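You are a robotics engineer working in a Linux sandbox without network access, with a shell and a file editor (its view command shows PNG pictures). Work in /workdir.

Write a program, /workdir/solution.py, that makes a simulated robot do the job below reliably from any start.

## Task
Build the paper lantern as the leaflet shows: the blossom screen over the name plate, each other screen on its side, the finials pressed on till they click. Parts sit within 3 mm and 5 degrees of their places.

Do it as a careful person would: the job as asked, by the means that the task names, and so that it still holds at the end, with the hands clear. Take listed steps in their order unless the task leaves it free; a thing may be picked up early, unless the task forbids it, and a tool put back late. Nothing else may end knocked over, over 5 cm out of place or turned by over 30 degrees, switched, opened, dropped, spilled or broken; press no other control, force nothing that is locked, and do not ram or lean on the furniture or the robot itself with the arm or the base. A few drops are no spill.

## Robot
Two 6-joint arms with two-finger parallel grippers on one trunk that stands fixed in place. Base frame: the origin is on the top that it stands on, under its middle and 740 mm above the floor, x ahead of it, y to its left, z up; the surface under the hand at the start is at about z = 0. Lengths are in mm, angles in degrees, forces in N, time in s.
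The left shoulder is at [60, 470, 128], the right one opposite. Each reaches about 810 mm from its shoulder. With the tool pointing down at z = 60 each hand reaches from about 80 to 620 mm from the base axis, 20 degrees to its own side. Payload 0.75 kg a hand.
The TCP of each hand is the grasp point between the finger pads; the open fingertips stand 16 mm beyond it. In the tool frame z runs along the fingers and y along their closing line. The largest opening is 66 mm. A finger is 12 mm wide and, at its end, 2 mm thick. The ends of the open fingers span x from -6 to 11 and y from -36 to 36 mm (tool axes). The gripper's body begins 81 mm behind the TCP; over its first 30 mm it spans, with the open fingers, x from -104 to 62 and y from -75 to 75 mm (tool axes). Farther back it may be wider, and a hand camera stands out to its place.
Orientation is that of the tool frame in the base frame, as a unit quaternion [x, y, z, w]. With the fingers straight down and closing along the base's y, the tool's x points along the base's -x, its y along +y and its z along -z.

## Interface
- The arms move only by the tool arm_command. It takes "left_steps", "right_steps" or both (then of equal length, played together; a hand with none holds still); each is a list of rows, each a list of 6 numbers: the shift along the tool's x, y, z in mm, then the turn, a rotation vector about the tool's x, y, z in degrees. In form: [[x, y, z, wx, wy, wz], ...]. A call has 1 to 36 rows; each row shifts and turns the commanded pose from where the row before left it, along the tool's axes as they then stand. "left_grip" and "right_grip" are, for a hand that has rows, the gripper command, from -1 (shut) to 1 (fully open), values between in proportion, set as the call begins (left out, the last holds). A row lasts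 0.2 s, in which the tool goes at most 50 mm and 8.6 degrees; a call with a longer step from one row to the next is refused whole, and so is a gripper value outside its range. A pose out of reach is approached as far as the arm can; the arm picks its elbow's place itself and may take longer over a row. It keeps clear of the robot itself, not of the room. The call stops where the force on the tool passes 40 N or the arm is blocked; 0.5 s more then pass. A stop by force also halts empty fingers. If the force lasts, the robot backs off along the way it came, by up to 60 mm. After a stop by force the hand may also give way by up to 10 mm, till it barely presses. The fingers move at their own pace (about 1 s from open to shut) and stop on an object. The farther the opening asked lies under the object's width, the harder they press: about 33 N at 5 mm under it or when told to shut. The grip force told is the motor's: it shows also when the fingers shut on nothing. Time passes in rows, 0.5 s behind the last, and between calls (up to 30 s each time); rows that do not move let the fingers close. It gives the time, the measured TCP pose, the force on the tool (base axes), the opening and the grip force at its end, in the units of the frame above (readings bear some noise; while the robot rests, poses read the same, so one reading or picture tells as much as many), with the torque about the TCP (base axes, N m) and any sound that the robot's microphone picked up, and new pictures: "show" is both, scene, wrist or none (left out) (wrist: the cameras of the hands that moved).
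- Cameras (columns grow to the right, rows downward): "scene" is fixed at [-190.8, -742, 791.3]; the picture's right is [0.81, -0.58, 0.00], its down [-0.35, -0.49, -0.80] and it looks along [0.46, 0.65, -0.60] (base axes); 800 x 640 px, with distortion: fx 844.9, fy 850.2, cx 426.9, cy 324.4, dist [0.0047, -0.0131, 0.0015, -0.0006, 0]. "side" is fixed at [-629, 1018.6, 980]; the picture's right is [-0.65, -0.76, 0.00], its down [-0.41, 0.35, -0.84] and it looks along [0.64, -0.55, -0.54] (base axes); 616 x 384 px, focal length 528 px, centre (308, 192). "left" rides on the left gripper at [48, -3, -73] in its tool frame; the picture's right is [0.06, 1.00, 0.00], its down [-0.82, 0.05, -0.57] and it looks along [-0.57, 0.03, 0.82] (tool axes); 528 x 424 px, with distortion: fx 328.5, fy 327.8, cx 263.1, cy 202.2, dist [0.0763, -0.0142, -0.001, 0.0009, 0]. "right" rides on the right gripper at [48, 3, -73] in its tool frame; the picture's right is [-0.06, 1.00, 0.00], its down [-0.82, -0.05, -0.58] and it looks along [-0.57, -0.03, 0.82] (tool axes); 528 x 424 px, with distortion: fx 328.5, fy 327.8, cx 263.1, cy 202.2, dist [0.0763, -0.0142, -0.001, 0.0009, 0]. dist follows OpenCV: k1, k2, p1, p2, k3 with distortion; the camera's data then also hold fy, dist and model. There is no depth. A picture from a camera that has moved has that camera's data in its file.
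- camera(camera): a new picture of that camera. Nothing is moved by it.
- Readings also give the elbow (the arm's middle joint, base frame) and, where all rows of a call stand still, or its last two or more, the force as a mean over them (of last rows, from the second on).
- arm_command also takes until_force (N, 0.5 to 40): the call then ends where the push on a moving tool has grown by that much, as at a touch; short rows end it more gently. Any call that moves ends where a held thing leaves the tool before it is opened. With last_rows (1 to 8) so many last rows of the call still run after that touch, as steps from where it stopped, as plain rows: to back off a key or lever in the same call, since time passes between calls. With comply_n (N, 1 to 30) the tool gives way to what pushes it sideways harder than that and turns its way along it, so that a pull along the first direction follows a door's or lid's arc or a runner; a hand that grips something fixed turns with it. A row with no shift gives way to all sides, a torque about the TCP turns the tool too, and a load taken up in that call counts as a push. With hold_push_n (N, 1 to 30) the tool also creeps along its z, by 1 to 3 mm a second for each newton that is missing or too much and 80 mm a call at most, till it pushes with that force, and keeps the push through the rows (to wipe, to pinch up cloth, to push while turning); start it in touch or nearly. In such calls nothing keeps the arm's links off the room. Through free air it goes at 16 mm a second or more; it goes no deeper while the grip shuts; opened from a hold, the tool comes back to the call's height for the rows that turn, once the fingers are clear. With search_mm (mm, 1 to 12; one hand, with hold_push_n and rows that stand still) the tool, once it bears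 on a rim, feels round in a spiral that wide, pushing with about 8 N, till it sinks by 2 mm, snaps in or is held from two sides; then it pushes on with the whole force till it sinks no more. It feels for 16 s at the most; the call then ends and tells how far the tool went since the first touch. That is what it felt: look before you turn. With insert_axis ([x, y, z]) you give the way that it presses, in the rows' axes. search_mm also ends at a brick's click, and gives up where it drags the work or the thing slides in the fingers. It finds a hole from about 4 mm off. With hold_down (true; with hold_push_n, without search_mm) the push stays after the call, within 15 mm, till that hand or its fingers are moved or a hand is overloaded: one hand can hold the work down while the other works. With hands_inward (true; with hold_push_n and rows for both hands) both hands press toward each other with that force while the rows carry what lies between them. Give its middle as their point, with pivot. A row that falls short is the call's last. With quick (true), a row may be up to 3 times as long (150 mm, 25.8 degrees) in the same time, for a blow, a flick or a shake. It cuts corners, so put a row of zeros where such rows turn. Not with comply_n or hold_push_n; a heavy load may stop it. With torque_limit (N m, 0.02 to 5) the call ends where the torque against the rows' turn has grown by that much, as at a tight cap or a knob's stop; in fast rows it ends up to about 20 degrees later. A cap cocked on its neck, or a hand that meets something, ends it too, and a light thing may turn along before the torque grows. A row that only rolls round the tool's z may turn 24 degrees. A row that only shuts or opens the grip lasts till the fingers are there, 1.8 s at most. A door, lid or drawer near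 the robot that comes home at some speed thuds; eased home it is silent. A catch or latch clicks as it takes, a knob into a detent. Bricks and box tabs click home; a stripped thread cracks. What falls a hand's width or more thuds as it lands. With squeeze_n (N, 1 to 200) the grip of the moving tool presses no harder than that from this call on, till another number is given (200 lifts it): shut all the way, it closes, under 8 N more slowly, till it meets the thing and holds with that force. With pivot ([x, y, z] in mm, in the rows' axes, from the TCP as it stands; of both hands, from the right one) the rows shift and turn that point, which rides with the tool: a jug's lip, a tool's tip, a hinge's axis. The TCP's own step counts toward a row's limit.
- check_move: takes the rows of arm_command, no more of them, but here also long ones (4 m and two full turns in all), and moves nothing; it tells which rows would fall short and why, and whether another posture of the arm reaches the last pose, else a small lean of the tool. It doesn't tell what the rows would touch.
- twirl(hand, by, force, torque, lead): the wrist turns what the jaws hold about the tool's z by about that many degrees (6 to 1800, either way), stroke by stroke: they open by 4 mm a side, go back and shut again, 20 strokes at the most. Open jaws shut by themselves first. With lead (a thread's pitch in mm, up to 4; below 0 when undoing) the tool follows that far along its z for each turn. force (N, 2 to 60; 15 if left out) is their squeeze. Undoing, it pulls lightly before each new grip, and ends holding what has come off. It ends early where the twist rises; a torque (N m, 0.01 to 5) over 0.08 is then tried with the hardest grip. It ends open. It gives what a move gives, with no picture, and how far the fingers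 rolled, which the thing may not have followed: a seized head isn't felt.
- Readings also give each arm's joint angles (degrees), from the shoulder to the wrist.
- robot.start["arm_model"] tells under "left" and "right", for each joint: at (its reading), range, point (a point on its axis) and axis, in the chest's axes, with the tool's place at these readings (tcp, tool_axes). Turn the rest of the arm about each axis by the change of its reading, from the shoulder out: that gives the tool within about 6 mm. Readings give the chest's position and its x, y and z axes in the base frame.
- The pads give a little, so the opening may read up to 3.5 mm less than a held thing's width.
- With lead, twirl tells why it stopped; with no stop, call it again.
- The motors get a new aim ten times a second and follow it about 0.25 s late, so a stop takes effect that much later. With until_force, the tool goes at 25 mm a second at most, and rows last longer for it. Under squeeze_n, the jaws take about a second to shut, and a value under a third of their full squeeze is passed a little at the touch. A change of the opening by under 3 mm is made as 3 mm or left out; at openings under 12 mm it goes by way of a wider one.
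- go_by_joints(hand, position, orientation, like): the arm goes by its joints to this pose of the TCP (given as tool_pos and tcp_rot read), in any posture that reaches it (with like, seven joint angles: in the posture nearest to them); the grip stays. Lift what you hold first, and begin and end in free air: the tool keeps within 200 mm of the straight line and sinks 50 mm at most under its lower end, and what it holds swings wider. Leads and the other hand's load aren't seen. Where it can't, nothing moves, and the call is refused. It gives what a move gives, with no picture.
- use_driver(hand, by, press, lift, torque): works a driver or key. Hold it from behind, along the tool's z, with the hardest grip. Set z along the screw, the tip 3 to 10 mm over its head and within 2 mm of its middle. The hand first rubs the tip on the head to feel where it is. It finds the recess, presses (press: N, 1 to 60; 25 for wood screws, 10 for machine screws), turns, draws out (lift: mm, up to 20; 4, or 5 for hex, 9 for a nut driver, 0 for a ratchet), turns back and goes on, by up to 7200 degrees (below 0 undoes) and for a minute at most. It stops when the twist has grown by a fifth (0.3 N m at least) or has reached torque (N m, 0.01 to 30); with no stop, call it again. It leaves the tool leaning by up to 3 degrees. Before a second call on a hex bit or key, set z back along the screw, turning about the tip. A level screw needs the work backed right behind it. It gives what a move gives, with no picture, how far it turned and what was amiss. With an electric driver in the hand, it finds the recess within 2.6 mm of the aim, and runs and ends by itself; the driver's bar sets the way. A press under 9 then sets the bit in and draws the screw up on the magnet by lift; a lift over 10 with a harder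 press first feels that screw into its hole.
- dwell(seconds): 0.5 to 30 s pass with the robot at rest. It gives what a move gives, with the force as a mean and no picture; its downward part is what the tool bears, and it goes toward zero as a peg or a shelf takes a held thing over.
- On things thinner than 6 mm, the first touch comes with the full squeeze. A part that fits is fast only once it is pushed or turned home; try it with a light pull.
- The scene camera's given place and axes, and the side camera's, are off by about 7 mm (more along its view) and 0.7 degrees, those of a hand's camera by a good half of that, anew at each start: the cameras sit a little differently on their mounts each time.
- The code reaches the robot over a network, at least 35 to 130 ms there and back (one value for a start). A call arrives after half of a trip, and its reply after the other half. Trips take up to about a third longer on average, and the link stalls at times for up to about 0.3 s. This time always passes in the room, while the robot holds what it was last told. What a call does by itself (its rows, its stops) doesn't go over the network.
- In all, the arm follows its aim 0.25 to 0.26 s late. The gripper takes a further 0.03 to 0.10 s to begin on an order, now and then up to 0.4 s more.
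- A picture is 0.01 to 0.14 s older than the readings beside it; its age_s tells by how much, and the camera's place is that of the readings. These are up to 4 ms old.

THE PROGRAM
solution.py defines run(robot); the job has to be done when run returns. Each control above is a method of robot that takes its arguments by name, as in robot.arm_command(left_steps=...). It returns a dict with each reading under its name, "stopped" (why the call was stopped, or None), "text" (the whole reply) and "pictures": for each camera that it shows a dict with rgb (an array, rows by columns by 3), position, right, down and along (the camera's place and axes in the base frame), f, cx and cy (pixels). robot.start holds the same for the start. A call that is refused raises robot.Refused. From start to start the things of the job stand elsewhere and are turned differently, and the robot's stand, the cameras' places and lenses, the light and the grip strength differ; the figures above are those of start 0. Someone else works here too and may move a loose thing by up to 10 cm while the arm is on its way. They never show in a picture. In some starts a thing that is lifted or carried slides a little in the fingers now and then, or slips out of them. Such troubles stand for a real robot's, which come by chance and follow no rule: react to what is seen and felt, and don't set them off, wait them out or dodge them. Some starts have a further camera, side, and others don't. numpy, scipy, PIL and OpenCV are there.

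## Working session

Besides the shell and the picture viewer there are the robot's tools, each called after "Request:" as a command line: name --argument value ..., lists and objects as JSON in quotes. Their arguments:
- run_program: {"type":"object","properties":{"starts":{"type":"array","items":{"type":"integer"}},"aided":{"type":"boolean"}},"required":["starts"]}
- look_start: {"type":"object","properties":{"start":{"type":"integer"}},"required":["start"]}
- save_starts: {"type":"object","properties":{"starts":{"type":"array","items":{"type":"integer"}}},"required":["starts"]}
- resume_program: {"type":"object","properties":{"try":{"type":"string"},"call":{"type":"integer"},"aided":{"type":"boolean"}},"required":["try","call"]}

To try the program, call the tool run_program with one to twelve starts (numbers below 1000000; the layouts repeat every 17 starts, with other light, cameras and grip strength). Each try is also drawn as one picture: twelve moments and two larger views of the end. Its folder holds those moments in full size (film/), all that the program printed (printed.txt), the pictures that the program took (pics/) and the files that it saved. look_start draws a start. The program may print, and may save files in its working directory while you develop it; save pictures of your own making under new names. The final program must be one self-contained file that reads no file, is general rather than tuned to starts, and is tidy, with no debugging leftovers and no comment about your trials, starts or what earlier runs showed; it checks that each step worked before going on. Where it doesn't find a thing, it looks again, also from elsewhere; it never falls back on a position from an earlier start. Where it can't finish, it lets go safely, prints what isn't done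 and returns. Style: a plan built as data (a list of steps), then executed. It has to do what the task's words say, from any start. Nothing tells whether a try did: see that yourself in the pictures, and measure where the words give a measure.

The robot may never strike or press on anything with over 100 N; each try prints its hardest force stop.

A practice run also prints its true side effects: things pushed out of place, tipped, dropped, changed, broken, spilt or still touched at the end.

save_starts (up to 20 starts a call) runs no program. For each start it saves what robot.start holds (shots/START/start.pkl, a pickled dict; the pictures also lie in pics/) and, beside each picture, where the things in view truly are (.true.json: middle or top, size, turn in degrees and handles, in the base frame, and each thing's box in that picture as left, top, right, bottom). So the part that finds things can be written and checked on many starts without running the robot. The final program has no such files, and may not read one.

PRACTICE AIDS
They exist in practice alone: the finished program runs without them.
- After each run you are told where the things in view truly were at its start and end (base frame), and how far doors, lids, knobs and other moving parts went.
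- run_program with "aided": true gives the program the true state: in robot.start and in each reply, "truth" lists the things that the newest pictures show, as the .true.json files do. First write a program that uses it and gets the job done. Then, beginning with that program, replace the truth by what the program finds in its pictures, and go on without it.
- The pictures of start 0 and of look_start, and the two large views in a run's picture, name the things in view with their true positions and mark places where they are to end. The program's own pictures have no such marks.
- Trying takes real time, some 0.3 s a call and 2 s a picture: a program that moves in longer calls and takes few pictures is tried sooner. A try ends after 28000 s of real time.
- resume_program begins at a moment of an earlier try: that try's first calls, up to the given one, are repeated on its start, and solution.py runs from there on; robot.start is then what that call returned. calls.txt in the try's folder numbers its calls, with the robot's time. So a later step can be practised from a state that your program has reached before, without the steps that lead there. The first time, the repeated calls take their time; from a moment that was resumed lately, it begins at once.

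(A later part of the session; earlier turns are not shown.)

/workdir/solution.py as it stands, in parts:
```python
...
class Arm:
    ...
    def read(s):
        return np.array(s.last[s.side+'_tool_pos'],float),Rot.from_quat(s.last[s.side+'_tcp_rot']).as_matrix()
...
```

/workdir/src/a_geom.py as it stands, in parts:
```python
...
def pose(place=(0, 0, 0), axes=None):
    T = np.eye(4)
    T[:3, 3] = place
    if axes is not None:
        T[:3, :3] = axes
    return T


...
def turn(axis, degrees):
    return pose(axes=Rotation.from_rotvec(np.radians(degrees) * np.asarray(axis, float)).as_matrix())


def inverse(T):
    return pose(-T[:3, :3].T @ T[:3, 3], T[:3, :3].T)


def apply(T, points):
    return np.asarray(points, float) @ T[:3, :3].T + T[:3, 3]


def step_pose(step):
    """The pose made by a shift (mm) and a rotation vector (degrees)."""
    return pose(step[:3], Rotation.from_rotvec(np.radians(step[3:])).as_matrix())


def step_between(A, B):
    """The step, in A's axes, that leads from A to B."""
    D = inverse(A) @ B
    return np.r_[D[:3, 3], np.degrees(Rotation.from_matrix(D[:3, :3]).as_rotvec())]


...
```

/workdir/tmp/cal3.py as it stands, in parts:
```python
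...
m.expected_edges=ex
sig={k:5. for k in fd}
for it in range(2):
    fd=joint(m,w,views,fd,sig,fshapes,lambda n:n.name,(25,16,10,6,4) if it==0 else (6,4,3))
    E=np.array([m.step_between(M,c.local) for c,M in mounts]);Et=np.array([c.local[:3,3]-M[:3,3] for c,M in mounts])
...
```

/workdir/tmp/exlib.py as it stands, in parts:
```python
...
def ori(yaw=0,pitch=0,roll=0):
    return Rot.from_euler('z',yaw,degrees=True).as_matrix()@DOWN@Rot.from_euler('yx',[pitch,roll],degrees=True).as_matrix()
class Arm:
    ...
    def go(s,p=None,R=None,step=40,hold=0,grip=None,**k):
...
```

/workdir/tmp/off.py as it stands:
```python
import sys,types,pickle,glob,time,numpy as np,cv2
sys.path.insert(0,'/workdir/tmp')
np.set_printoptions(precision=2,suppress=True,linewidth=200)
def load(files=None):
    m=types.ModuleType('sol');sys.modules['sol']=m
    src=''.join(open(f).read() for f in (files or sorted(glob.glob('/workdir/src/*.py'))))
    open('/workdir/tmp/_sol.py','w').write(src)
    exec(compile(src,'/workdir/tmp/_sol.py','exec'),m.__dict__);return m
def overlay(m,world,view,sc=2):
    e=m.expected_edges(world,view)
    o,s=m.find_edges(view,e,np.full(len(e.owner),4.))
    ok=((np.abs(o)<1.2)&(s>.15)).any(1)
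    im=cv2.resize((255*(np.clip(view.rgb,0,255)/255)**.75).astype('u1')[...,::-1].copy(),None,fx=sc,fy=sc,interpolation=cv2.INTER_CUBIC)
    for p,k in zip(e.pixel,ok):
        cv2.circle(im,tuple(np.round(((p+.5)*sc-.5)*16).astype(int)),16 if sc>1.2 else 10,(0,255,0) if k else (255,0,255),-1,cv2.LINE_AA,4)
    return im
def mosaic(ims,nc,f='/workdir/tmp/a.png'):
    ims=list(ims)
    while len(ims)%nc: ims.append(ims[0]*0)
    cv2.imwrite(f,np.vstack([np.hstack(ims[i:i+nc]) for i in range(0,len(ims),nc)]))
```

View /workdir/tmp/a.png

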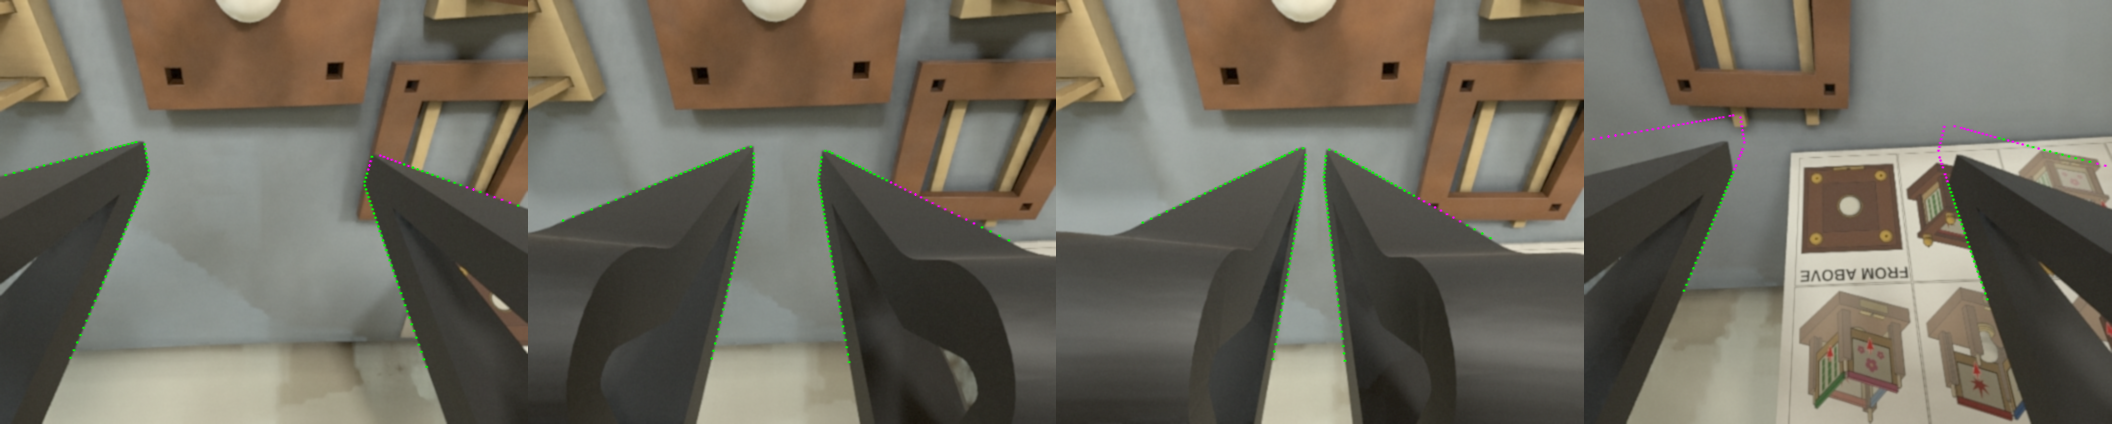

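```bash
cd /workdir; sed -i 's/^fd=dict.*/fd=dict(x0=-5,x1=5,y0=0,y1=1.8,zt=16,X0=-25,X1=16.4,Y0=5.7,Y1=26.6)/; s/^sig={k:5. for k in fd}/sig={k:2. for k in fd};sig["zt"]=sig["x1"]=0/; s/(25,16,10,6,4) if/(8,6,4) if/' tmp/cal3.py; echo 'print(Et)' >> tmp/cal3.py; python3 tmp/cal3.py | tail -50 | cut -c1-200 | head -24
```

```text
[-0.0595, -0.8172, -0.5733, 47.6129, 0.9982, -0.0498, -0.0327, 3.1953, -0.0018, -0.5742, 0.8187, -72.9535]
reach 8 n 5401 w 0.869 rms 0.136
reach 6 n 5402 w 0.87 rms 0.133
reach 4 n 5402 w 0.87 rms 0.132
x0=-4.98(0.08) y0=0.01(0.03) y1=1.73(0.22) X0=-25.01(0.22) X1=16.33(0.17) Y0=5.64(0.08) Y1=26.66(0.39)
mount err mean [-2.32  0.13 -0.57] [-0.21 -0.06 -0.01] std [2.67 2.45 3.66] [0.23 0.46 0.26]
reach 6 n 5402 w 0.87 rms 0.127
reach 4 n 5402 w 0.87 rms 0.128
reach 3 n 5402 w 0.87 rms 0.127
x0=-4.99(0.08) y0=0.00(0.03) y1=1.70(0.22) X0=-25.07(0.22) X1=16.31(0.17) Y0=5.67(0.08) Y1=26.69(0.39)
mount err mean [-2.33  0.15 -0.54] [-0.21 -0.07 -0.01] std [2.68 2.49 3.67] [0.24 0.52 0.26]
[[-0.31 -0.35  0.62]
 [-3.66  0.73 -0.55]] [[-0.57 -1.21  0.76]
 [-3.58  0.9  -0.31]]
[[-0.31 -0.35  0.62]
 [-3.66  0.73 -0.55]
 [ 1.44  0.4   1.14]
 [ 0.6  -0.37 -2.88]
 [-0.57 -1.21  0.76]
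 [-3.58  0.9  -0.31]
 [-0.37  0.08 -6.91]
 [-3.92 -1.82  2.27]
 [-2.18  1.17  4.29]
 [-4.98 -3.14 -3.41]
```

```bash
cd /workdir
cat > tmp/rec.py <<'E'


class Recorder:
    def __init__(s,robot):
        import pickle
        s._r=robot;s.start=robot.start;s.Refused=robot.Refused;s._f=open('rec.pkl','wb');s._p=pickle;s._save('start',{},robot.start)
    def _save(s,name,k,r):
        r=dict(r)
        if r.get('pictures'): r['pictures']={c:{**p,'rgb':cv2.imencode('.png',np.asarray(p['rgb']))[1]} for c,p in r['pictures'].items()}
        s._p.dump((name,k,r),s._f);s._f.flush()
    def __getattr__(s,name):
        def call(**k):
            try: r=getattr(s._r,name)(**k)
            except s._r.Refused as e:
                s._save(name,k,{'refused':str(e)});raise
            s._save(name,k,r);return r
        return call
E
cat >> tmp/off.py <<'E'
def readrec(d,pics=True):
    out=[];f=open(d+'/rec.pkl','rb')
    while True:
        try: n,k,r=pickle.load(f)
        except Exception: return out
        if pics:
            for p in (r.get('pictures') or {}).values(): p['rgb']=cv2.imdecode(p['rgb'],1)
        out.append((n,k,r))
E
cat src/a_geom.py tmp/exlib.py tmp/rec.py > solution.py; cat >> solution.py <<'E'
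def run(robot):
    robot=Recorder(robot);st=robot.start
    a=st['arm_model']['left'];K=[0,1,3,4,5,6]
    def fk(q):
        T=pose(st['chest position'],np.array(st['chest axes']).T);fr=[]
        for k,v in zip(K,q):
            ax=np.array(a['axis'][k]);ax/=np.linalg.norm(ax);p=np.array(a['point'][k])
            T=T@pose(p)@turn(ax,v-a['at'][k])@pose(-p);fr.append((apply(T,p),T[:3,:3]@ax))
        T=T@pose(a['tcp'],Rot.from_matrix(np.array(a['tool_axes']).T).as_matrix())
        return T,np.array([np.r_[T[:3,:3].T@np.cross(x,T[:3,3]-p)*np.pi/180,T[:3,:3].T@x] for p,x in fr]).T
    L=Arm(robot,'left');R=Arm(robot,'right')
    R.go([300,-350,260],ori(0));L.go([230,130,200],ori(0),hold=2)
    C=pose(L.p,L.R);T0,J=fk(np.array(L.last['left_joint angles'])[K]);cur=C;out=[]
    def to(dqs,tag,hold=0):
        nonlocal cur
        rows=[]
        for dq in dqs:
            N=C@step_pose(J@dq);rows.append(step_between(cur,N).tolist());cur=N
        r=robot.arm_command(left_steps=rows+[[0]*6]*hold)
        T=pose(r['left_tool_pos'],Rot.from_quat(r['left_tcp_rot']).as_matrix())
        out.append((tag,dqs[-1],step_between(C,T),np.array(r['left_joint angles'])[K]))
    I=np.eye(6)
    for j in range(6):
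        s=[.1,.1,.15,.2,.2,.25][j]
        for v in list(range(1,13))+list(range(11,-13,-1))+[-6,0]: to([I[j]*v*s],'j%d'%j)
    rng=np.random.default_rng(0)
    for mode in range(3):
      for i in range(8):
        g=rng.normal(size=6)*.5;amp=np.array([.8,1,1.2,1.5,1.5,1.5])
        if mode==0: seq=[g+amp*f for f in (1.2,-1,.8,-.65,.5,-.4,.3,-.2,.1,0)]
        if mode==1: seq=[g+amp*f for f in (1.2,1.2,-.9,-.9,.7,.7,-.55,-.55,.4,.4,-.25,-.25,0)]
        if mode==2: seq=[g+amp*f for f in (2,2,1.5,1,.6,.3,.1,0)]
        to(seq,'d%d'%mode)
    pickle.dump((J,out),open('fr.pkl','wb'))
E
```

```text
(no output)
```

Request:
run_program --starts '[1]'

```text
start 1: the program crashed; ended at 193 s after 231 calls; force stops 0; side effects: none; picture: runs/005_start1/film.png
truly, at the start (base frame, mm): lantern base middle [234.0, 127.0, 54.0], turned -90.0 degrees; grooved post middle [185.0, 342.0, 81.0], turned -90.0 degrees; grooved post middle [245.0, 342.0, 81.0], turned 0.0 degrees; grooved post middle [185.0, 287.0, 81.0], turned -90.0 degrees; grooved post middle [245.0, 287.0, 81.0], turned 180.0 degrees; pink blossom screen middle [250.0, -95.0, 59.0], turned -90.0 degrees; green bamboo screen middle [150.0, -95.0, 59.0], turned -90.0 degrees; red leaf screen middle [300.0, -95.0, 59.0], turned -90.0 degrees; blue snowflake screen middle [200.0, -95.0, 59.0], turned -90.0 degrees; crown frame middle [379.0, 315.0, 16.0], turned -93.0 degrees; finial middle [152.0, -219.0, 16.0], turned 174.0 degrees; finial middle [187.0, -282.0, 16.0], turned 174.0 degrees; finial middle [318.0, -196.0, 16.0], turned -179.0 degrees; finial middle [298.0, -292.0, 16.0], turned -167.0 degrees; lantern leaflet middle [606.0, 540.0, 133.0], turned -89.0 degrees
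truly, at the end (base frame, mm): lantern base middle [234.0, 127.0, 54.0], turned -90.0 degrees; grooved post middle [185.0, 342.0, 81.0], turned -90.0 degrees; grooved post middle [245.0, 342.0, 81.0], turned 0.0 degrees; grooved post middle [185.0, 287.0, 81.0], turned -90.0 degrees; grooved post middle [245.0, 287.0, 81.0], turned 180.0 degrees; pink blossom screen middle [250.0, -95.0, 59.0], turned -90.0 degrees; green bamboo screen middle [150.0, -95.0, 59.0], turned -90.0 degrees; red leaf screen middle [300.0, -95.0, 59.0], turned -90.0 degrees; blue snowflake screen middle [200.0, -95.0, 59.0], turned -90.0 degrees; crown frame middle [379.0, 315.0, 16.0], turned -93.0 degrees; finial middle [152.0, -219.0, 16.0], turned 174.0 degrees; finial middle [187.0, -282.0, 16.0], turned 174.0 degrees; finial middle [318.0, -196.0, 16.0], turned -179.0 degrees; finial middle [298.0, -292.0, 16.0], turned -167.0 degrees
right t 2.5 cmd [ 300. -350.  260.] err [ 2.2  1.9 -0.3] [ 0.69  0.34 -0.23] F [2.2, 0.5, 1.7] None
left t 5.1 cmd [230. 130. 200.] err [-1.9  3.5 -0.4] [ 0.8  -0.23  0.  ] F [-1.5, 3.2, -0.8] None
Traceback (most recent call last):
  File "solution.py", line 237, in run
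    to(seq,'d%d'%mode)
    ~~^^^^^^^^^^^^^^^^
  File "solution.py", line 223, in to
    r=robot.arm_command(left_steps=rows+[[0]*6]*hold)
  File "solution.py", line 200, in call
    try: r=getattr(s._r,name)(**k)
           ~~~~~~~~~~~~~~~~~~^^^^^
Refused: row 2 steps farther than a row can; nothing moved
```

```bash
cd /workdir; python3 - <<'E'
import pickle,glob,numpy as np
np.set_printoptions(precision=2,suppress=True,linewidth=250)
J,out=pickle.load(open(sorted(glob.glob('runs/*/fr.pkl'))[-1],'rb'))
print(J)
W=np.array([1/.15]*3+[1/.08]*3)
Q=np.array([np.linalg.solve(J,o[2]) for o in out]);q0=(np.array([o[3] for o in out])-Q).mean(0)
Q=np.array([np.linalg.lstsq(np.vstack([J*W[:,None],np.eye(6)/.04]),np.r_[o[2]*W,(o[3]-q0)/.04],rcond=None)[0] for o in out])
for j in range(6):
    I=[i for i,o in enumerate(out) if o[0]=='j%d'%j]
    print(j,' '.join('%.2f:%.2f'%(out[i][1][j],Q[i,j]) for i in I))
for d in range(3):
    I=[i for i,o in enumerate(out) if o[0]=='d%d'%d]
    E=np.array([Q[i]-out[i][1] for i in I]);X=np.array([out[i][2]-J@out[i][1] for i in I])
    print(d,'joint mean',E.mean(0),'std',E.std(0),'cart std',X.std(0))
E
```

```text
Traceback (most recent call last):
  File "<stdin>", line 3, in <module>
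IndexError: list index out of range
```

```bash
cd /workdir; python3 - <<'E'
s=open('solution.py').read()
s=s.replace("amp=np.array([.8,1,1.2,1.5,1.5,1.5])","amp=np.array([.7,.8,-1,1,1,1])").replace("rng.normal(size=6)*.5","rng.normal(size=6)*.3")
open('solution.py','w').write(s)
E
cat > tmp/fr.py <<'E'
import pickle,glob,numpy as np
np.set_printoptions(precision=2,suppress=True,linewidth=250)
J,out=pickle.load(open(sorted(glob.glob('runs/*/fr.pkl'))[-1],'rb'))
print(J)
W=np.array([1/.15]*3+[1/.08]*3)
Q=np.array([np.linalg.solve(J,o[2]) for o in out]);q0=(np.array([o[3] for o in out])-Q).mean(0)
Q=np.array([np.linalg.lstsq(np.vstack([J*W[:,None],np.eye(6)/.04]),np.r_[o[2]*W,(o[3]-q0)/.04],rcond=None)[0] for o in out])
for j in range(6):
    I=[i for i,o in enumerate(out) if o[0]=='j%d'%j]
    if I:print(j,' '.join('%.2f:%.2f'%(out[i][1][j],Q[i,j]) for i in I))
for d in range(9):
    I=[i for i,o in enumerate(out) if o[0]=='d%d'%d]
    if not I: continue
    E=np.array([Q[i]-out[i][1] for i in I]);X=np.array([out[i][2]-J@out[i][1] for i in I])
    print(d,'joint mean',E.mean(0),'std',E.std(0),'cart std',X.std(0))
E
```

```text
(no output)
```

Request:
run_program --starts '[1]' --aided true

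```text
start 1: the program ran to its end; ended at 257 s after 254 calls; force stops 0; side effects: none; picture: runs/006_start1/film.png
truly, at the start (base frame, mm): lantern base middle [234.0, 127.0, 54.0], turned -90.0 degrees; grooved post middle [185.0, 342.0, 81.0], turned -90.0 degrees; grooved post middle [245.0, 342.0, 81.0], turned 0.0 degrees; grooved post middle [185.0, 287.0, 81.0], turned -90.0 degrees; grooved post middle [245.0, 287.0, 81.0], turned 180.0 degrees; pink blossom screen middle [250.0, -95.0, 59.0], turned -90.0 degrees; green bamboo screen middle [150.0, -95.0, 59.0], turned -90.0 degrees; red leaf screen middle [300.0, -95.0, 59.0], turned -90.0 degrees; blue snowflake screen middle [200.0, -95.0, 59.0], turned -90.0 degrees; crown frame middle [379.0, 315.0, 16.0], turned -93.0 degrees; finial middle [152.0, -219.0, 16.0], turned 174.0 degrees; finial middle [187.0, -282.0, 16.0], turned 174.0 degrees; finial middle [318.0, -196.0, 16.0], turned -179.0 degrees; finial middle [298.0, -292.0, 16.0], turned -167.0 degrees; lantern leaflet middle [606.0, 540.0, 133.0], turned -89.0 degrees
truly, at the end (base frame, mm): lantern base middle [234.0, 127.0, 54.0], turned -90.0 degrees; grooved post middle [185.0, 342.0, 81.0], turned -90.0 degrees; grooved post middle [245.0, 342.0, 81.0], turned 0.0 degrees; grooved post middle [185.0, 287.0, 81.0], turned -90.0 degrees; grooved post middle [245.0, 287.0, 81.0], turned 180.0 degrees; pink blossom screen middle [250.0, -95.0, 59.0], turned -90.0 degrees; green bamboo screen middle [150.0, -95.0, 59.0], turned -90.0 degrees; red leaf screen middle [300.0, -95.0, 59.0], turned -90.0 degrees; blue snowflake screen middle [200.0, -95.0, 59.0], turned -90.0 degrees; crown frame middle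 [379.0, 315.0, 16.0], turned -93.0 degrees; finial middle [152.0, -219.0, 16.0], turned 174.0 degrees; finial middle [187.0, -282.0, 16.0], turned 174.0 degrees; finial middle [318.0, -196.0, 16.0], turned -179.0 degrees; finial middle [298.0, -292.0, 16.0], turned -167.0 degrees
right t 2.5 cmd [ 300. -350.  260.] err [ 2.2  1.9 -0.3] [ 0.69  0.34 -0.23] F [2.2, 0.5, 1.7] None
left t 5.1 cmd [230. 130. 200.] err [-1.9  3.5 -0.4] [ 0.8  -0.23  0.  ] F [-1.5, 3.2, -0.8] None
```

```bash
cd /workdir; python3 tmp/fr.py
```

```text
[[ 5.87 -0.53  1.75  3.12  1.54  0.  ]
 [-2.94 -1.21  3.43 -1.54  3.13  0.  ]
 [-0.06  6.55  5.22 -0.   -0.   -0.  ]
 [ 0.   -0.9  -0.9   0.44 -0.9  -0.  ]
 [-0.01  0.44  0.44  0.89  0.44  0.  ]
 [ 1.    0.01  0.01 -0.07  0.   -1.  ]]
0 0.10:0.29 0.20:0.28 0.30:0.28 0.40:0.58 0.50:0.67 0.60:0.75 0.70:0.84 0.80:0.84 0.90:0.94 1.00:1.04 1.10:1.15 1.20:1.25 1.10:1.27 1.00:1.27 0.90:1.28 0.80:1.12 0.70:1.12 0.60:0.96 0.50:0.88 0.40:0.79 0.30:0.64 0.20:0.53 0.10:0.48 0.00:0.34 -0.10:0.34 -0.20:0.19 -0.30:0.05 -0.40:-0.06 -0.50:-0.23 -0.60:-0.33 -0.70:-0.46 -0.80:-0.47 -0.90:-0.46 -1.00:-0.63 -1.10:-0.80 -1.20:-0.96 -0.60:-0.43 0.00:0.05
1 0.10:0.04 0.20:0.14 0.30:0.17 0.40:0.24 0.50:0.22 0.60:0.22 0.70:0.24 0.80:0.55 0.90:0.57 1.00:0.62 1.10:0.63 1.20:0.62 1.10:0.63 1.00:0.62 0.90:0.64 0.80:0.65 0.70:0.71 0.60:0.72 0.50:0.72 0.40:0.72 0.30:0.72 0.20:0.73 0.10:0.73 0.00:0.68 -0.10:0.67 -0.20:0.68 -0.30:0.66 -0.40:0.65 -0.50:0.61 -0.60:0.44 -0.70:0.43 -0.80:0.36 -0.90:0.37 -1.00:-0.13 -1.10:-0.16 -1.20:-0.17 -0.60:-0.19 0.00:-0.19
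2 0.15:0.16 0.30:0.35 0.45:0.44 0.60:0.53 0.75:0.68 0.90:0.91 1.05:0.93 1.20:1.01 1.35:1.02 1.50:1.23 1.65:1.65 1.80:1.71 1.65:1.72 1.50:1.71 1.35:1.71 1.20:1.56 1.05:1.53 0.90:1.16 0.75:0.92 0.60:0.71 0.45:0.69 0.30:0.68 0.15:0.59 0.00:0.45 -0.15:0.43 -0.30:0.10 -0.45:-0.09 -0.60:-0.10 -0.75:-0.29 -0.90:-0.60 -1.05:-0.68 -1.20:-0.97 -1.35:-1.13 -1.50:-1.17 -1.65:-1.19 -1.80:-1.48 -0.90:-1.49 0.00:-0.32
3 0.20:-0.84 0.40:-0.34 0.60:-0.34 0.80:-0.34 1.00:0.16 1.20:0.16 1.40:0.17 1.60:0.67 1.80:0.67 2.00:1.17 2.20:1.17 2.40:1.56 2.20:1.59 2.00:1.37 1.80:1.37 1.60:1.17 1.40:0.88 1.20:0.66 1.00:0.38 0.80:0.18 0.60:0.16 0.40:-0.12 0.20:-0.35 0.00:-0.59 -0.20:-0.59 -0.40:-0.82 -0.60:-1.02 -0.80:-1.24 -1.00:-1.50 -1.20:-1.75 -1.40:-2.01 -1.60:-2.03 -1.80:-2.22 -2.00:-2.42 -2.20:-2.71 -2.40:-2.82 -1.20:-2.30 0.00:-0.94
4 0.20:0.24 0.40:0.63 0.60:0.63 0.80:0.86 1.00:0.87 1.20:1.14 1.40:1.43 1.60:1.44 1.80:1.73 2.00:2.13 2.20:2.15 2.40:2.35 2.20:2.46 2.00:2.46 1.80:2.14 1.60:2.14 1.40:1.84 1.20:1.81 1.00:1.56 0.80:1.44 0.60:1.13 0.40:0.74 0.20:0.64 0.00:0.33 -0.20:0.24 -0.40:0.24 -0.60:-0.05 -0.80:-0.36 -1.00:-0.36 -1.20:-0.66 -1.40:-0.86 -1.60:-0.97 -1.80:-1.10 -2.00:-1.47 -2.20:-1.82 -2.40:-1.88 -1.20:-1.08 0.00:-0.17
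5 0.25:0.43 0.50:0.72 0.75:0.69 1.00:0.92 1.25:1.20 1.50:1.52 1.75:1.80 2.00:1.93 2.25:1.93 2.50:2.72 2.75:2.72 3.00:2.93 2.75:2.93 2.50:2.93 2.25:2.93 2.00:2.41 1.75:2.31 1.50:2.13 1.25:1.72 1.00:1.72 0.75:1.33 0.50:0.81 0.25:0.81 0.00:0.42 -0.25:0.42 -0.50:0.09 -0.75:-0.38 -1.00:-0.38 -1.25:-0.79 -1.50:-1.18 -1.75:-1.18 -2.00:-1.59 -2.25:-1.59 -2.50:-1.77 -2.75:-2.18 -3.00:-2.67 -1.50:-1.38 0.00:-0.09
0 joint mean [ 0.24  0.29 -0.   -0.83  0.2   0.35] std [0.06 0.13 0.1  0.04 0.12 0.11] cart std [0.55 0.5  0.94 0.16 0.07 0.08]
1 joint mean [ 0.21  0.37  0.15 -0.75  0.14  0.13] std [0.12 0.09 0.14 0.06 0.17 0.25] cart std [0.68 0.85 1.08 0.18 0.11 0.17]
2 joint mean [ 0.28  0.97 -0.18 -0.53  0.19  0.31] std [0.09 0.08 0.12 0.16 0.1  0.08] cart std [0.53 0.6  0.34 0.1  0.13 0.13]
```

```bash
cd /workdir; cat > tmp/k.py <<'E'
from off import *
from scipy.spatial.transform import Rotation as Rot
J,out=pickle.load(open('runs/006_start1/fr.pkl','rb'))
R=readrec('runs/006_start1',False)[3:]
W=np.array([1/.15]*3+[1/.08]*3)
Q=np.array([np.linalg.solve(J,o[2]) for o in out]);q0=(np.array([o[3] for o in out])-Q).mean(0)
Q=np.array([np.linalg.lstsq(np.vstack([J*W[:,None],np.eye(6)/.04]),np.r_[o[2]*W,(o[3]-q0)/.04],rcond=None)[0] for o in out])
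E=Q-np.array([o[1] for o in out]);T=[]
for n,k,r in R:
    A=Rot.from_quat(r['left_tcp_rot']).as_matrix()
    T.append((J[:3].T@(A.T@r['left_ft_force']))*180/np.pi/1000+J[3:].T@(A.T@r['left_torque']))
T=np.array(T)
for j in range(6):
    p=np.polyfit(E[:,j],T[:,j],1);print(j,'Nm/deg %.3f zero at %.2f corr %.2f range'%(p[0],-p[1]/p[0],np.corrcoef(E[:,j],T[:,j])[0,1]),np.percentile(E[:,j],[2,98]),np.percentile(T[:,j],[2,98]))
m=load(['src/a_geom.py'])
L=pickle.load(open('runs/003_start1/log.pkl','rb'))+pickle.load(open('runs/004_start1/log.pkl','rb'))[18:]
for side in('left','right'):
    M=[m.inverse(m.pose(rd[s+'_tool_pos'],Rot.from_quat(rd[s+'_tcp_rot']).as_matrix()))@m.pose(p['position'],Rot.from_matrix(np.array([p['right'],p['down'],p['along']]).T).as_matrix()) for n,s,rd,r in L if s==side for p in[r['pictures'][s]]]
    print(np.mean(M,0)[:3].round(4).tolist(),np.std([m.step_between(M[0],x) for x in M],0))
E
python3 tmp/k.py
```

```text
0 Nm/deg 0.032 zero at -0.24 corr 0.01 range [0.04 0.39] [-0.39  0.4 ]
1 Nm/deg 0.318 zero at 0.17 corr 0.36 range [-0.38  1.05] [-0.56  0.58]
2 Nm/deg 1.512 zero at 0.05 corr 0.56 range [-0.28  0.46] [-1.14  1.22]
3 Nm/deg 0.092 zero at -0.70 corr 0.12 range [-1.04 -0.42] [-0.22  0.21]
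4 Nm/deg 0.232 zero at -0.01 corr 0.13 range [-0.27  0.61] [-0.68  0.65]
5 Nm/deg 0.014 zero at 0.36 corr 0.14 range [-0.08  0.64] [-0.05  0.04]
[[0.0577, -0.8164, -0.5746, 47.8064], [0.9983, 0.0472, 0.0331, -2.4562], [0.0001, -0.5756, 0.8177, -72.435]] [0.51 0.42 0.48 0.07 0.06 0.04]
[[-0.0616, -0.8166, -0.5739, 47.5227], [0.9981, -0.0495, -0.0366, 3.0099], [0.0015, -0.5751, 0.8181, -72.9474]] [0.3  0.2  0.12 0.05 0.06 0.07]
```

```bash
cd /workdir; ls -la . src tmp runs; cat src/a_geom.py
```

```text
.:
total 48
drwxr-xr-x  8 agent agent 4096 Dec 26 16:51 .
drwxr-xr-x 22 root  root  4096 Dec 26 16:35 ..
drwxr-xr-x  2 agent agent 4096 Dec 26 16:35 pics
drwxr-xr-x  7 agent agent 4096 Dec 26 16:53 runs
drwxr-xr-x 19 agent agent 4096 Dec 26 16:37 shots
-rw-r--r--  1 agent agent 9224 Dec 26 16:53 solution.py
drwxr-xr-x  2 agent agent 4096 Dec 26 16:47 src
drwxr-xr-x  3 agent agent 4096 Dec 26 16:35 start0
drwxr-xr-x  2 agent agent 4096 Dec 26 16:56 tmp

runs:
total 28
drwxr-xr-x 7 agent agent 4096 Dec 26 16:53 .
drwxr-xr-x 8 agent agent 4096 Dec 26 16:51 ..
drwxr-xr-x 3 agent agent 4096 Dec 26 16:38 002_start10
drwxr-xr-x 4 agent agent 4096 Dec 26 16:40 003_start1
drwxr-xr-x 4 agent agent 4096 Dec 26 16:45 004_start1
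drwxr-xr-x 4 agent agent 4096 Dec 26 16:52 005_start1
drwxr-xr-x 4 agent agent 4096 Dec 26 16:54 006_start1

src:
total 32
drwxr-xr-x 2 agent agent  4096 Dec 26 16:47 .
drwxr-xr-x 8 agent agent  4096 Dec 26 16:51 ..
-rw-r--r-- 1 agent agent  5173 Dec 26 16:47 a_geom.py
-rw-r--r-- 1 agent agent 13232 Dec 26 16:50 c_vision.py

tmp:
total 45440
drwxr-xr-x 2 agent agent     4096 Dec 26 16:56 .
drwxr-xr-x 8 agent agent     4096 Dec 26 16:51 ..
-rw-r--r-- 1 agent agent     5173 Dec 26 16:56 _sol.py
-rw-r--r-- 1 agent agent   937284 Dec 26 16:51 a.png
-rw-r--r-- 1 agent agent  1329544 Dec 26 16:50 b.png
-rw-r--r-- 1 agent agent 36736514 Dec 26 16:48 cal1.pkl
-rw-r--r-- 1 agent agent     1814 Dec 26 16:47 cal1.py
-rw-r--r-- 1 agent agent     9323 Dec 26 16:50 cal2.pkl
-rw-r--r-- 1 agent agent      858 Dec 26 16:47 cal2.py
-rw-r--r-- 1 agent agent     2603 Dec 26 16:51 cal3.py
-rw-r--r-- 1 agent agent     2192 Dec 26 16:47 dims.py
-rw-r--r-- 1 agent agent     1573 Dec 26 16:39 exlib.py
-rw-r--r-- 1 agent agent      825 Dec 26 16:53 fr.py
-rw-r--r-- 1 agent agent     2396 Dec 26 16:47 joint.py
-rw-r--r-- 1 agent agent     1341 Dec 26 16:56 k.py
-rw-r--r-- 1 agent agent     1792 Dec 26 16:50 kin.py
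-rw-r--r-- 1 agent agent      593 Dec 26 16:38 lay.py
-rw-r--r-- 1 agent agent      564 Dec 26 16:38 leaf.py
-rw-r--r-- 1 agent agent     1094 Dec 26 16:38 leaf2.py
-rw-r--r-- 1 agent agent  2604907 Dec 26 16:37 m0.png
-rw-r--r-- 1 agent agent  2654920 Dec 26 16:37 m1.png
-rw-r--r-- 1 agent agent  2162949 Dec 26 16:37 m2.png
-rw-r--r-- 1 agent agent      356 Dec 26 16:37 mont.py
-rw-r--r-- 1 agent agent     1390 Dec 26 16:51 off.py
-rw-r--r-- 1 agent agent      680 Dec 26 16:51 rec.py
-rw-r--r-- 1 agent agent      501 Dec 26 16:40 show.py
import itertools
from collections import namedtuple

import cv2
import numpy as np
from scipy.spatial import ConvexHull
from scipy.spatial.transform import Rotation

# ---------------------------------------------------------------- poses (4 x 4, mm)

X, Y, Z = np.eye(3)
FINGERS_DOWN = np.diag([-1.0, 1.0, -1.0])


def pose(place=(0, 0, 0), axes=None):
    T = np.eye(4)
    T[:3, 3] = place
    if axes is not None:
        T[:3, :3] = axes
    return T


def shift(x=0.0, y=0.0, z=0.0):
    return pose((x, y, z))


def turn(axis, degrees):
    return pose(axes=Rotation.from_rotvec(np.radians(degrees) * np.asarray(axis, float)).as_matrix())


def inverse(T):
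    return pose(-T[:3, :3].T @ T[:3, 3], T[:3, :3].T)


def apply(T, points):
    return np.asarray(points, float) @ T[:3, :3].T + T[:3, 3]


def step_pose(step):
    """The pose made by a shift (mm) and a rotation vector (degrees)."""
    return pose(step[:3], Rotation.from_rotvec(np.radians(step[3:])).as_matrix())


def step_between(A, B):
    """The step, in A's axes, that leads from A to B."""
    D = inverse(A) @ B
    return np.r_[D[:3, 3], np.degrees(Rotation.from_matrix(D[:3, :3]).as_rotvec())]


def heading(T):
    return np.degrees(np.arctan2(T[1, 0], T[0, 0]))


def lean(T):
    return np.degrees(np.arccos(np.clip(T[2, 2], -1, 1)))


def wrap(degrees, period=360):
    return (degrees + period / 2) % period - period / 2


def length(v):
    return float(np.linalg.norm(v))


# ---------------------------------------------------------------- shapes

COLOURS = {
    "table": (120, 130, 136), "walnut": (125, 76, 50), "pine": (195, 165, 110), "gold": (190, 140, 40),
    "white": (220, 215, 200), "black": (40, 40, 38), "plate": (210, 172, 70), "pink": (215, 100, 145),
    "green": (55, 140, 60), "red": (185, 45, 30), "blue": (50, 95, 180),
}
MATERIALS = list(COLOURS)


def tone(rgb):
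    """Log brightness and two log colour ratios: their steps do not depend on light or colour cast."""
    r, g, b = np.moveaxis(np.log(np.asarray(rgb, np.float32) + 6), -1, 0)
    return np.stack([(r + g + b) / 3, r - g, b - g], -1)


TONES = tone(list(COLOURS.values()))


class Solid:
    """A convex piece of one material."""

    def __init__(self, points, material, traced=True):
        self.hull = ConvexHull(np.asarray(points, float))
        self.corners = self.hull.points[self.hull.vertices]
        self.planes = np.unique(np.round(self.hull.equations, 5) + 0.0, axis=0)
        self.material = MATERIALS.index(material)
        self.traced = traced

    def holds(self, points):
        return (points @ self.planes[:, :3].T + self.planes[:, 3]).max(1) < 0

    def edge_samples(self, spacing):
        """Rows of point, tangent, the two faces' normals, length stood for and a rank for thinning."""
        hull = self.hull
        for face, others in enumerate(hull.neighbors):
            for k, other in enumerate(others):
                n1, n2 = hull.equations[face, :3], hull.equations[other, :3]
                if other < face or n1 @ n2 > 0.9999:
                    continue
                a, b = hull.points[np.delete(hull.simplices[face], k)]
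                size = length(b - a)
                count = int(size / spacing + 0.77) or 1
                for i in range(count):
                    rank = (0.618034 * (i + face)) % 1
                    yield np.r_[a + (b - a) * (i + 0.5) / count, (b - a) / size, n1, n2, size / count, rank]


class Shape:
    """A union of solids, with points along the edges that a camera can see."""

    def __init__(self, solids):
        self.solids = solids
        kept = []
        for solid in (s for s in solids if s.traced):
            rows = np.array(list(solid.edge_samples(1.5)))
            points, across = rows[:, :3], 0.1 * (rows[:, 6:9] - rows[:, 9:12])
            for other in solids:
                if other is not solid and other.material == solid.material:
                    rows[other.holds(points + across) | other.holds(points - across), 12] = 0
            kept.append(rows[rows[:, 12] > 0])
        self.edges = np.vstack(kept) if kept else np.zeros((0, 14))
        self.corners = np.vstack([s.corners for s in solids])


def box(xs, ys, zs, material, traced=True):
    return Solid(list(itertools.product(xs, ys, zs)), material, traced)


def about(middle, size):
    return middle - size / 2, middle + size / 2


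def slab(xs, ys, zs, holes, material):
    """A box with upright rectangular holes (x range, y range), as a list of boxes."""
    cuts = sorted({*xs, *(x for hole in holes for x in hole[0])})
    boxes = []
    for x0, x1 in zip(cuts, cuts[1:]):
        gaps = sorted(y for hx, hy in holes if hx[0] < (x0 + x1) / 2 < hx[1] for y in hy)
        stops = [ys[0], *gaps, ys[1]]
        boxes += [box((x0, x1), (y0, y1), zs, material) for y0, y1 in zip(stops[::2], stops[1::2]) if y1 > y0]
    return boxes


def turned(profile, material, traced=True, sides=20):
    """A convex solid of revolution about z from (radius, height) pairs."""
    angles = np.arange(sides) * 2 * np.pi / sides
    return Solid([(r * np.cos(a), r * np.sin(a), z) for r, z in profile for a in angles], material, traced)
```

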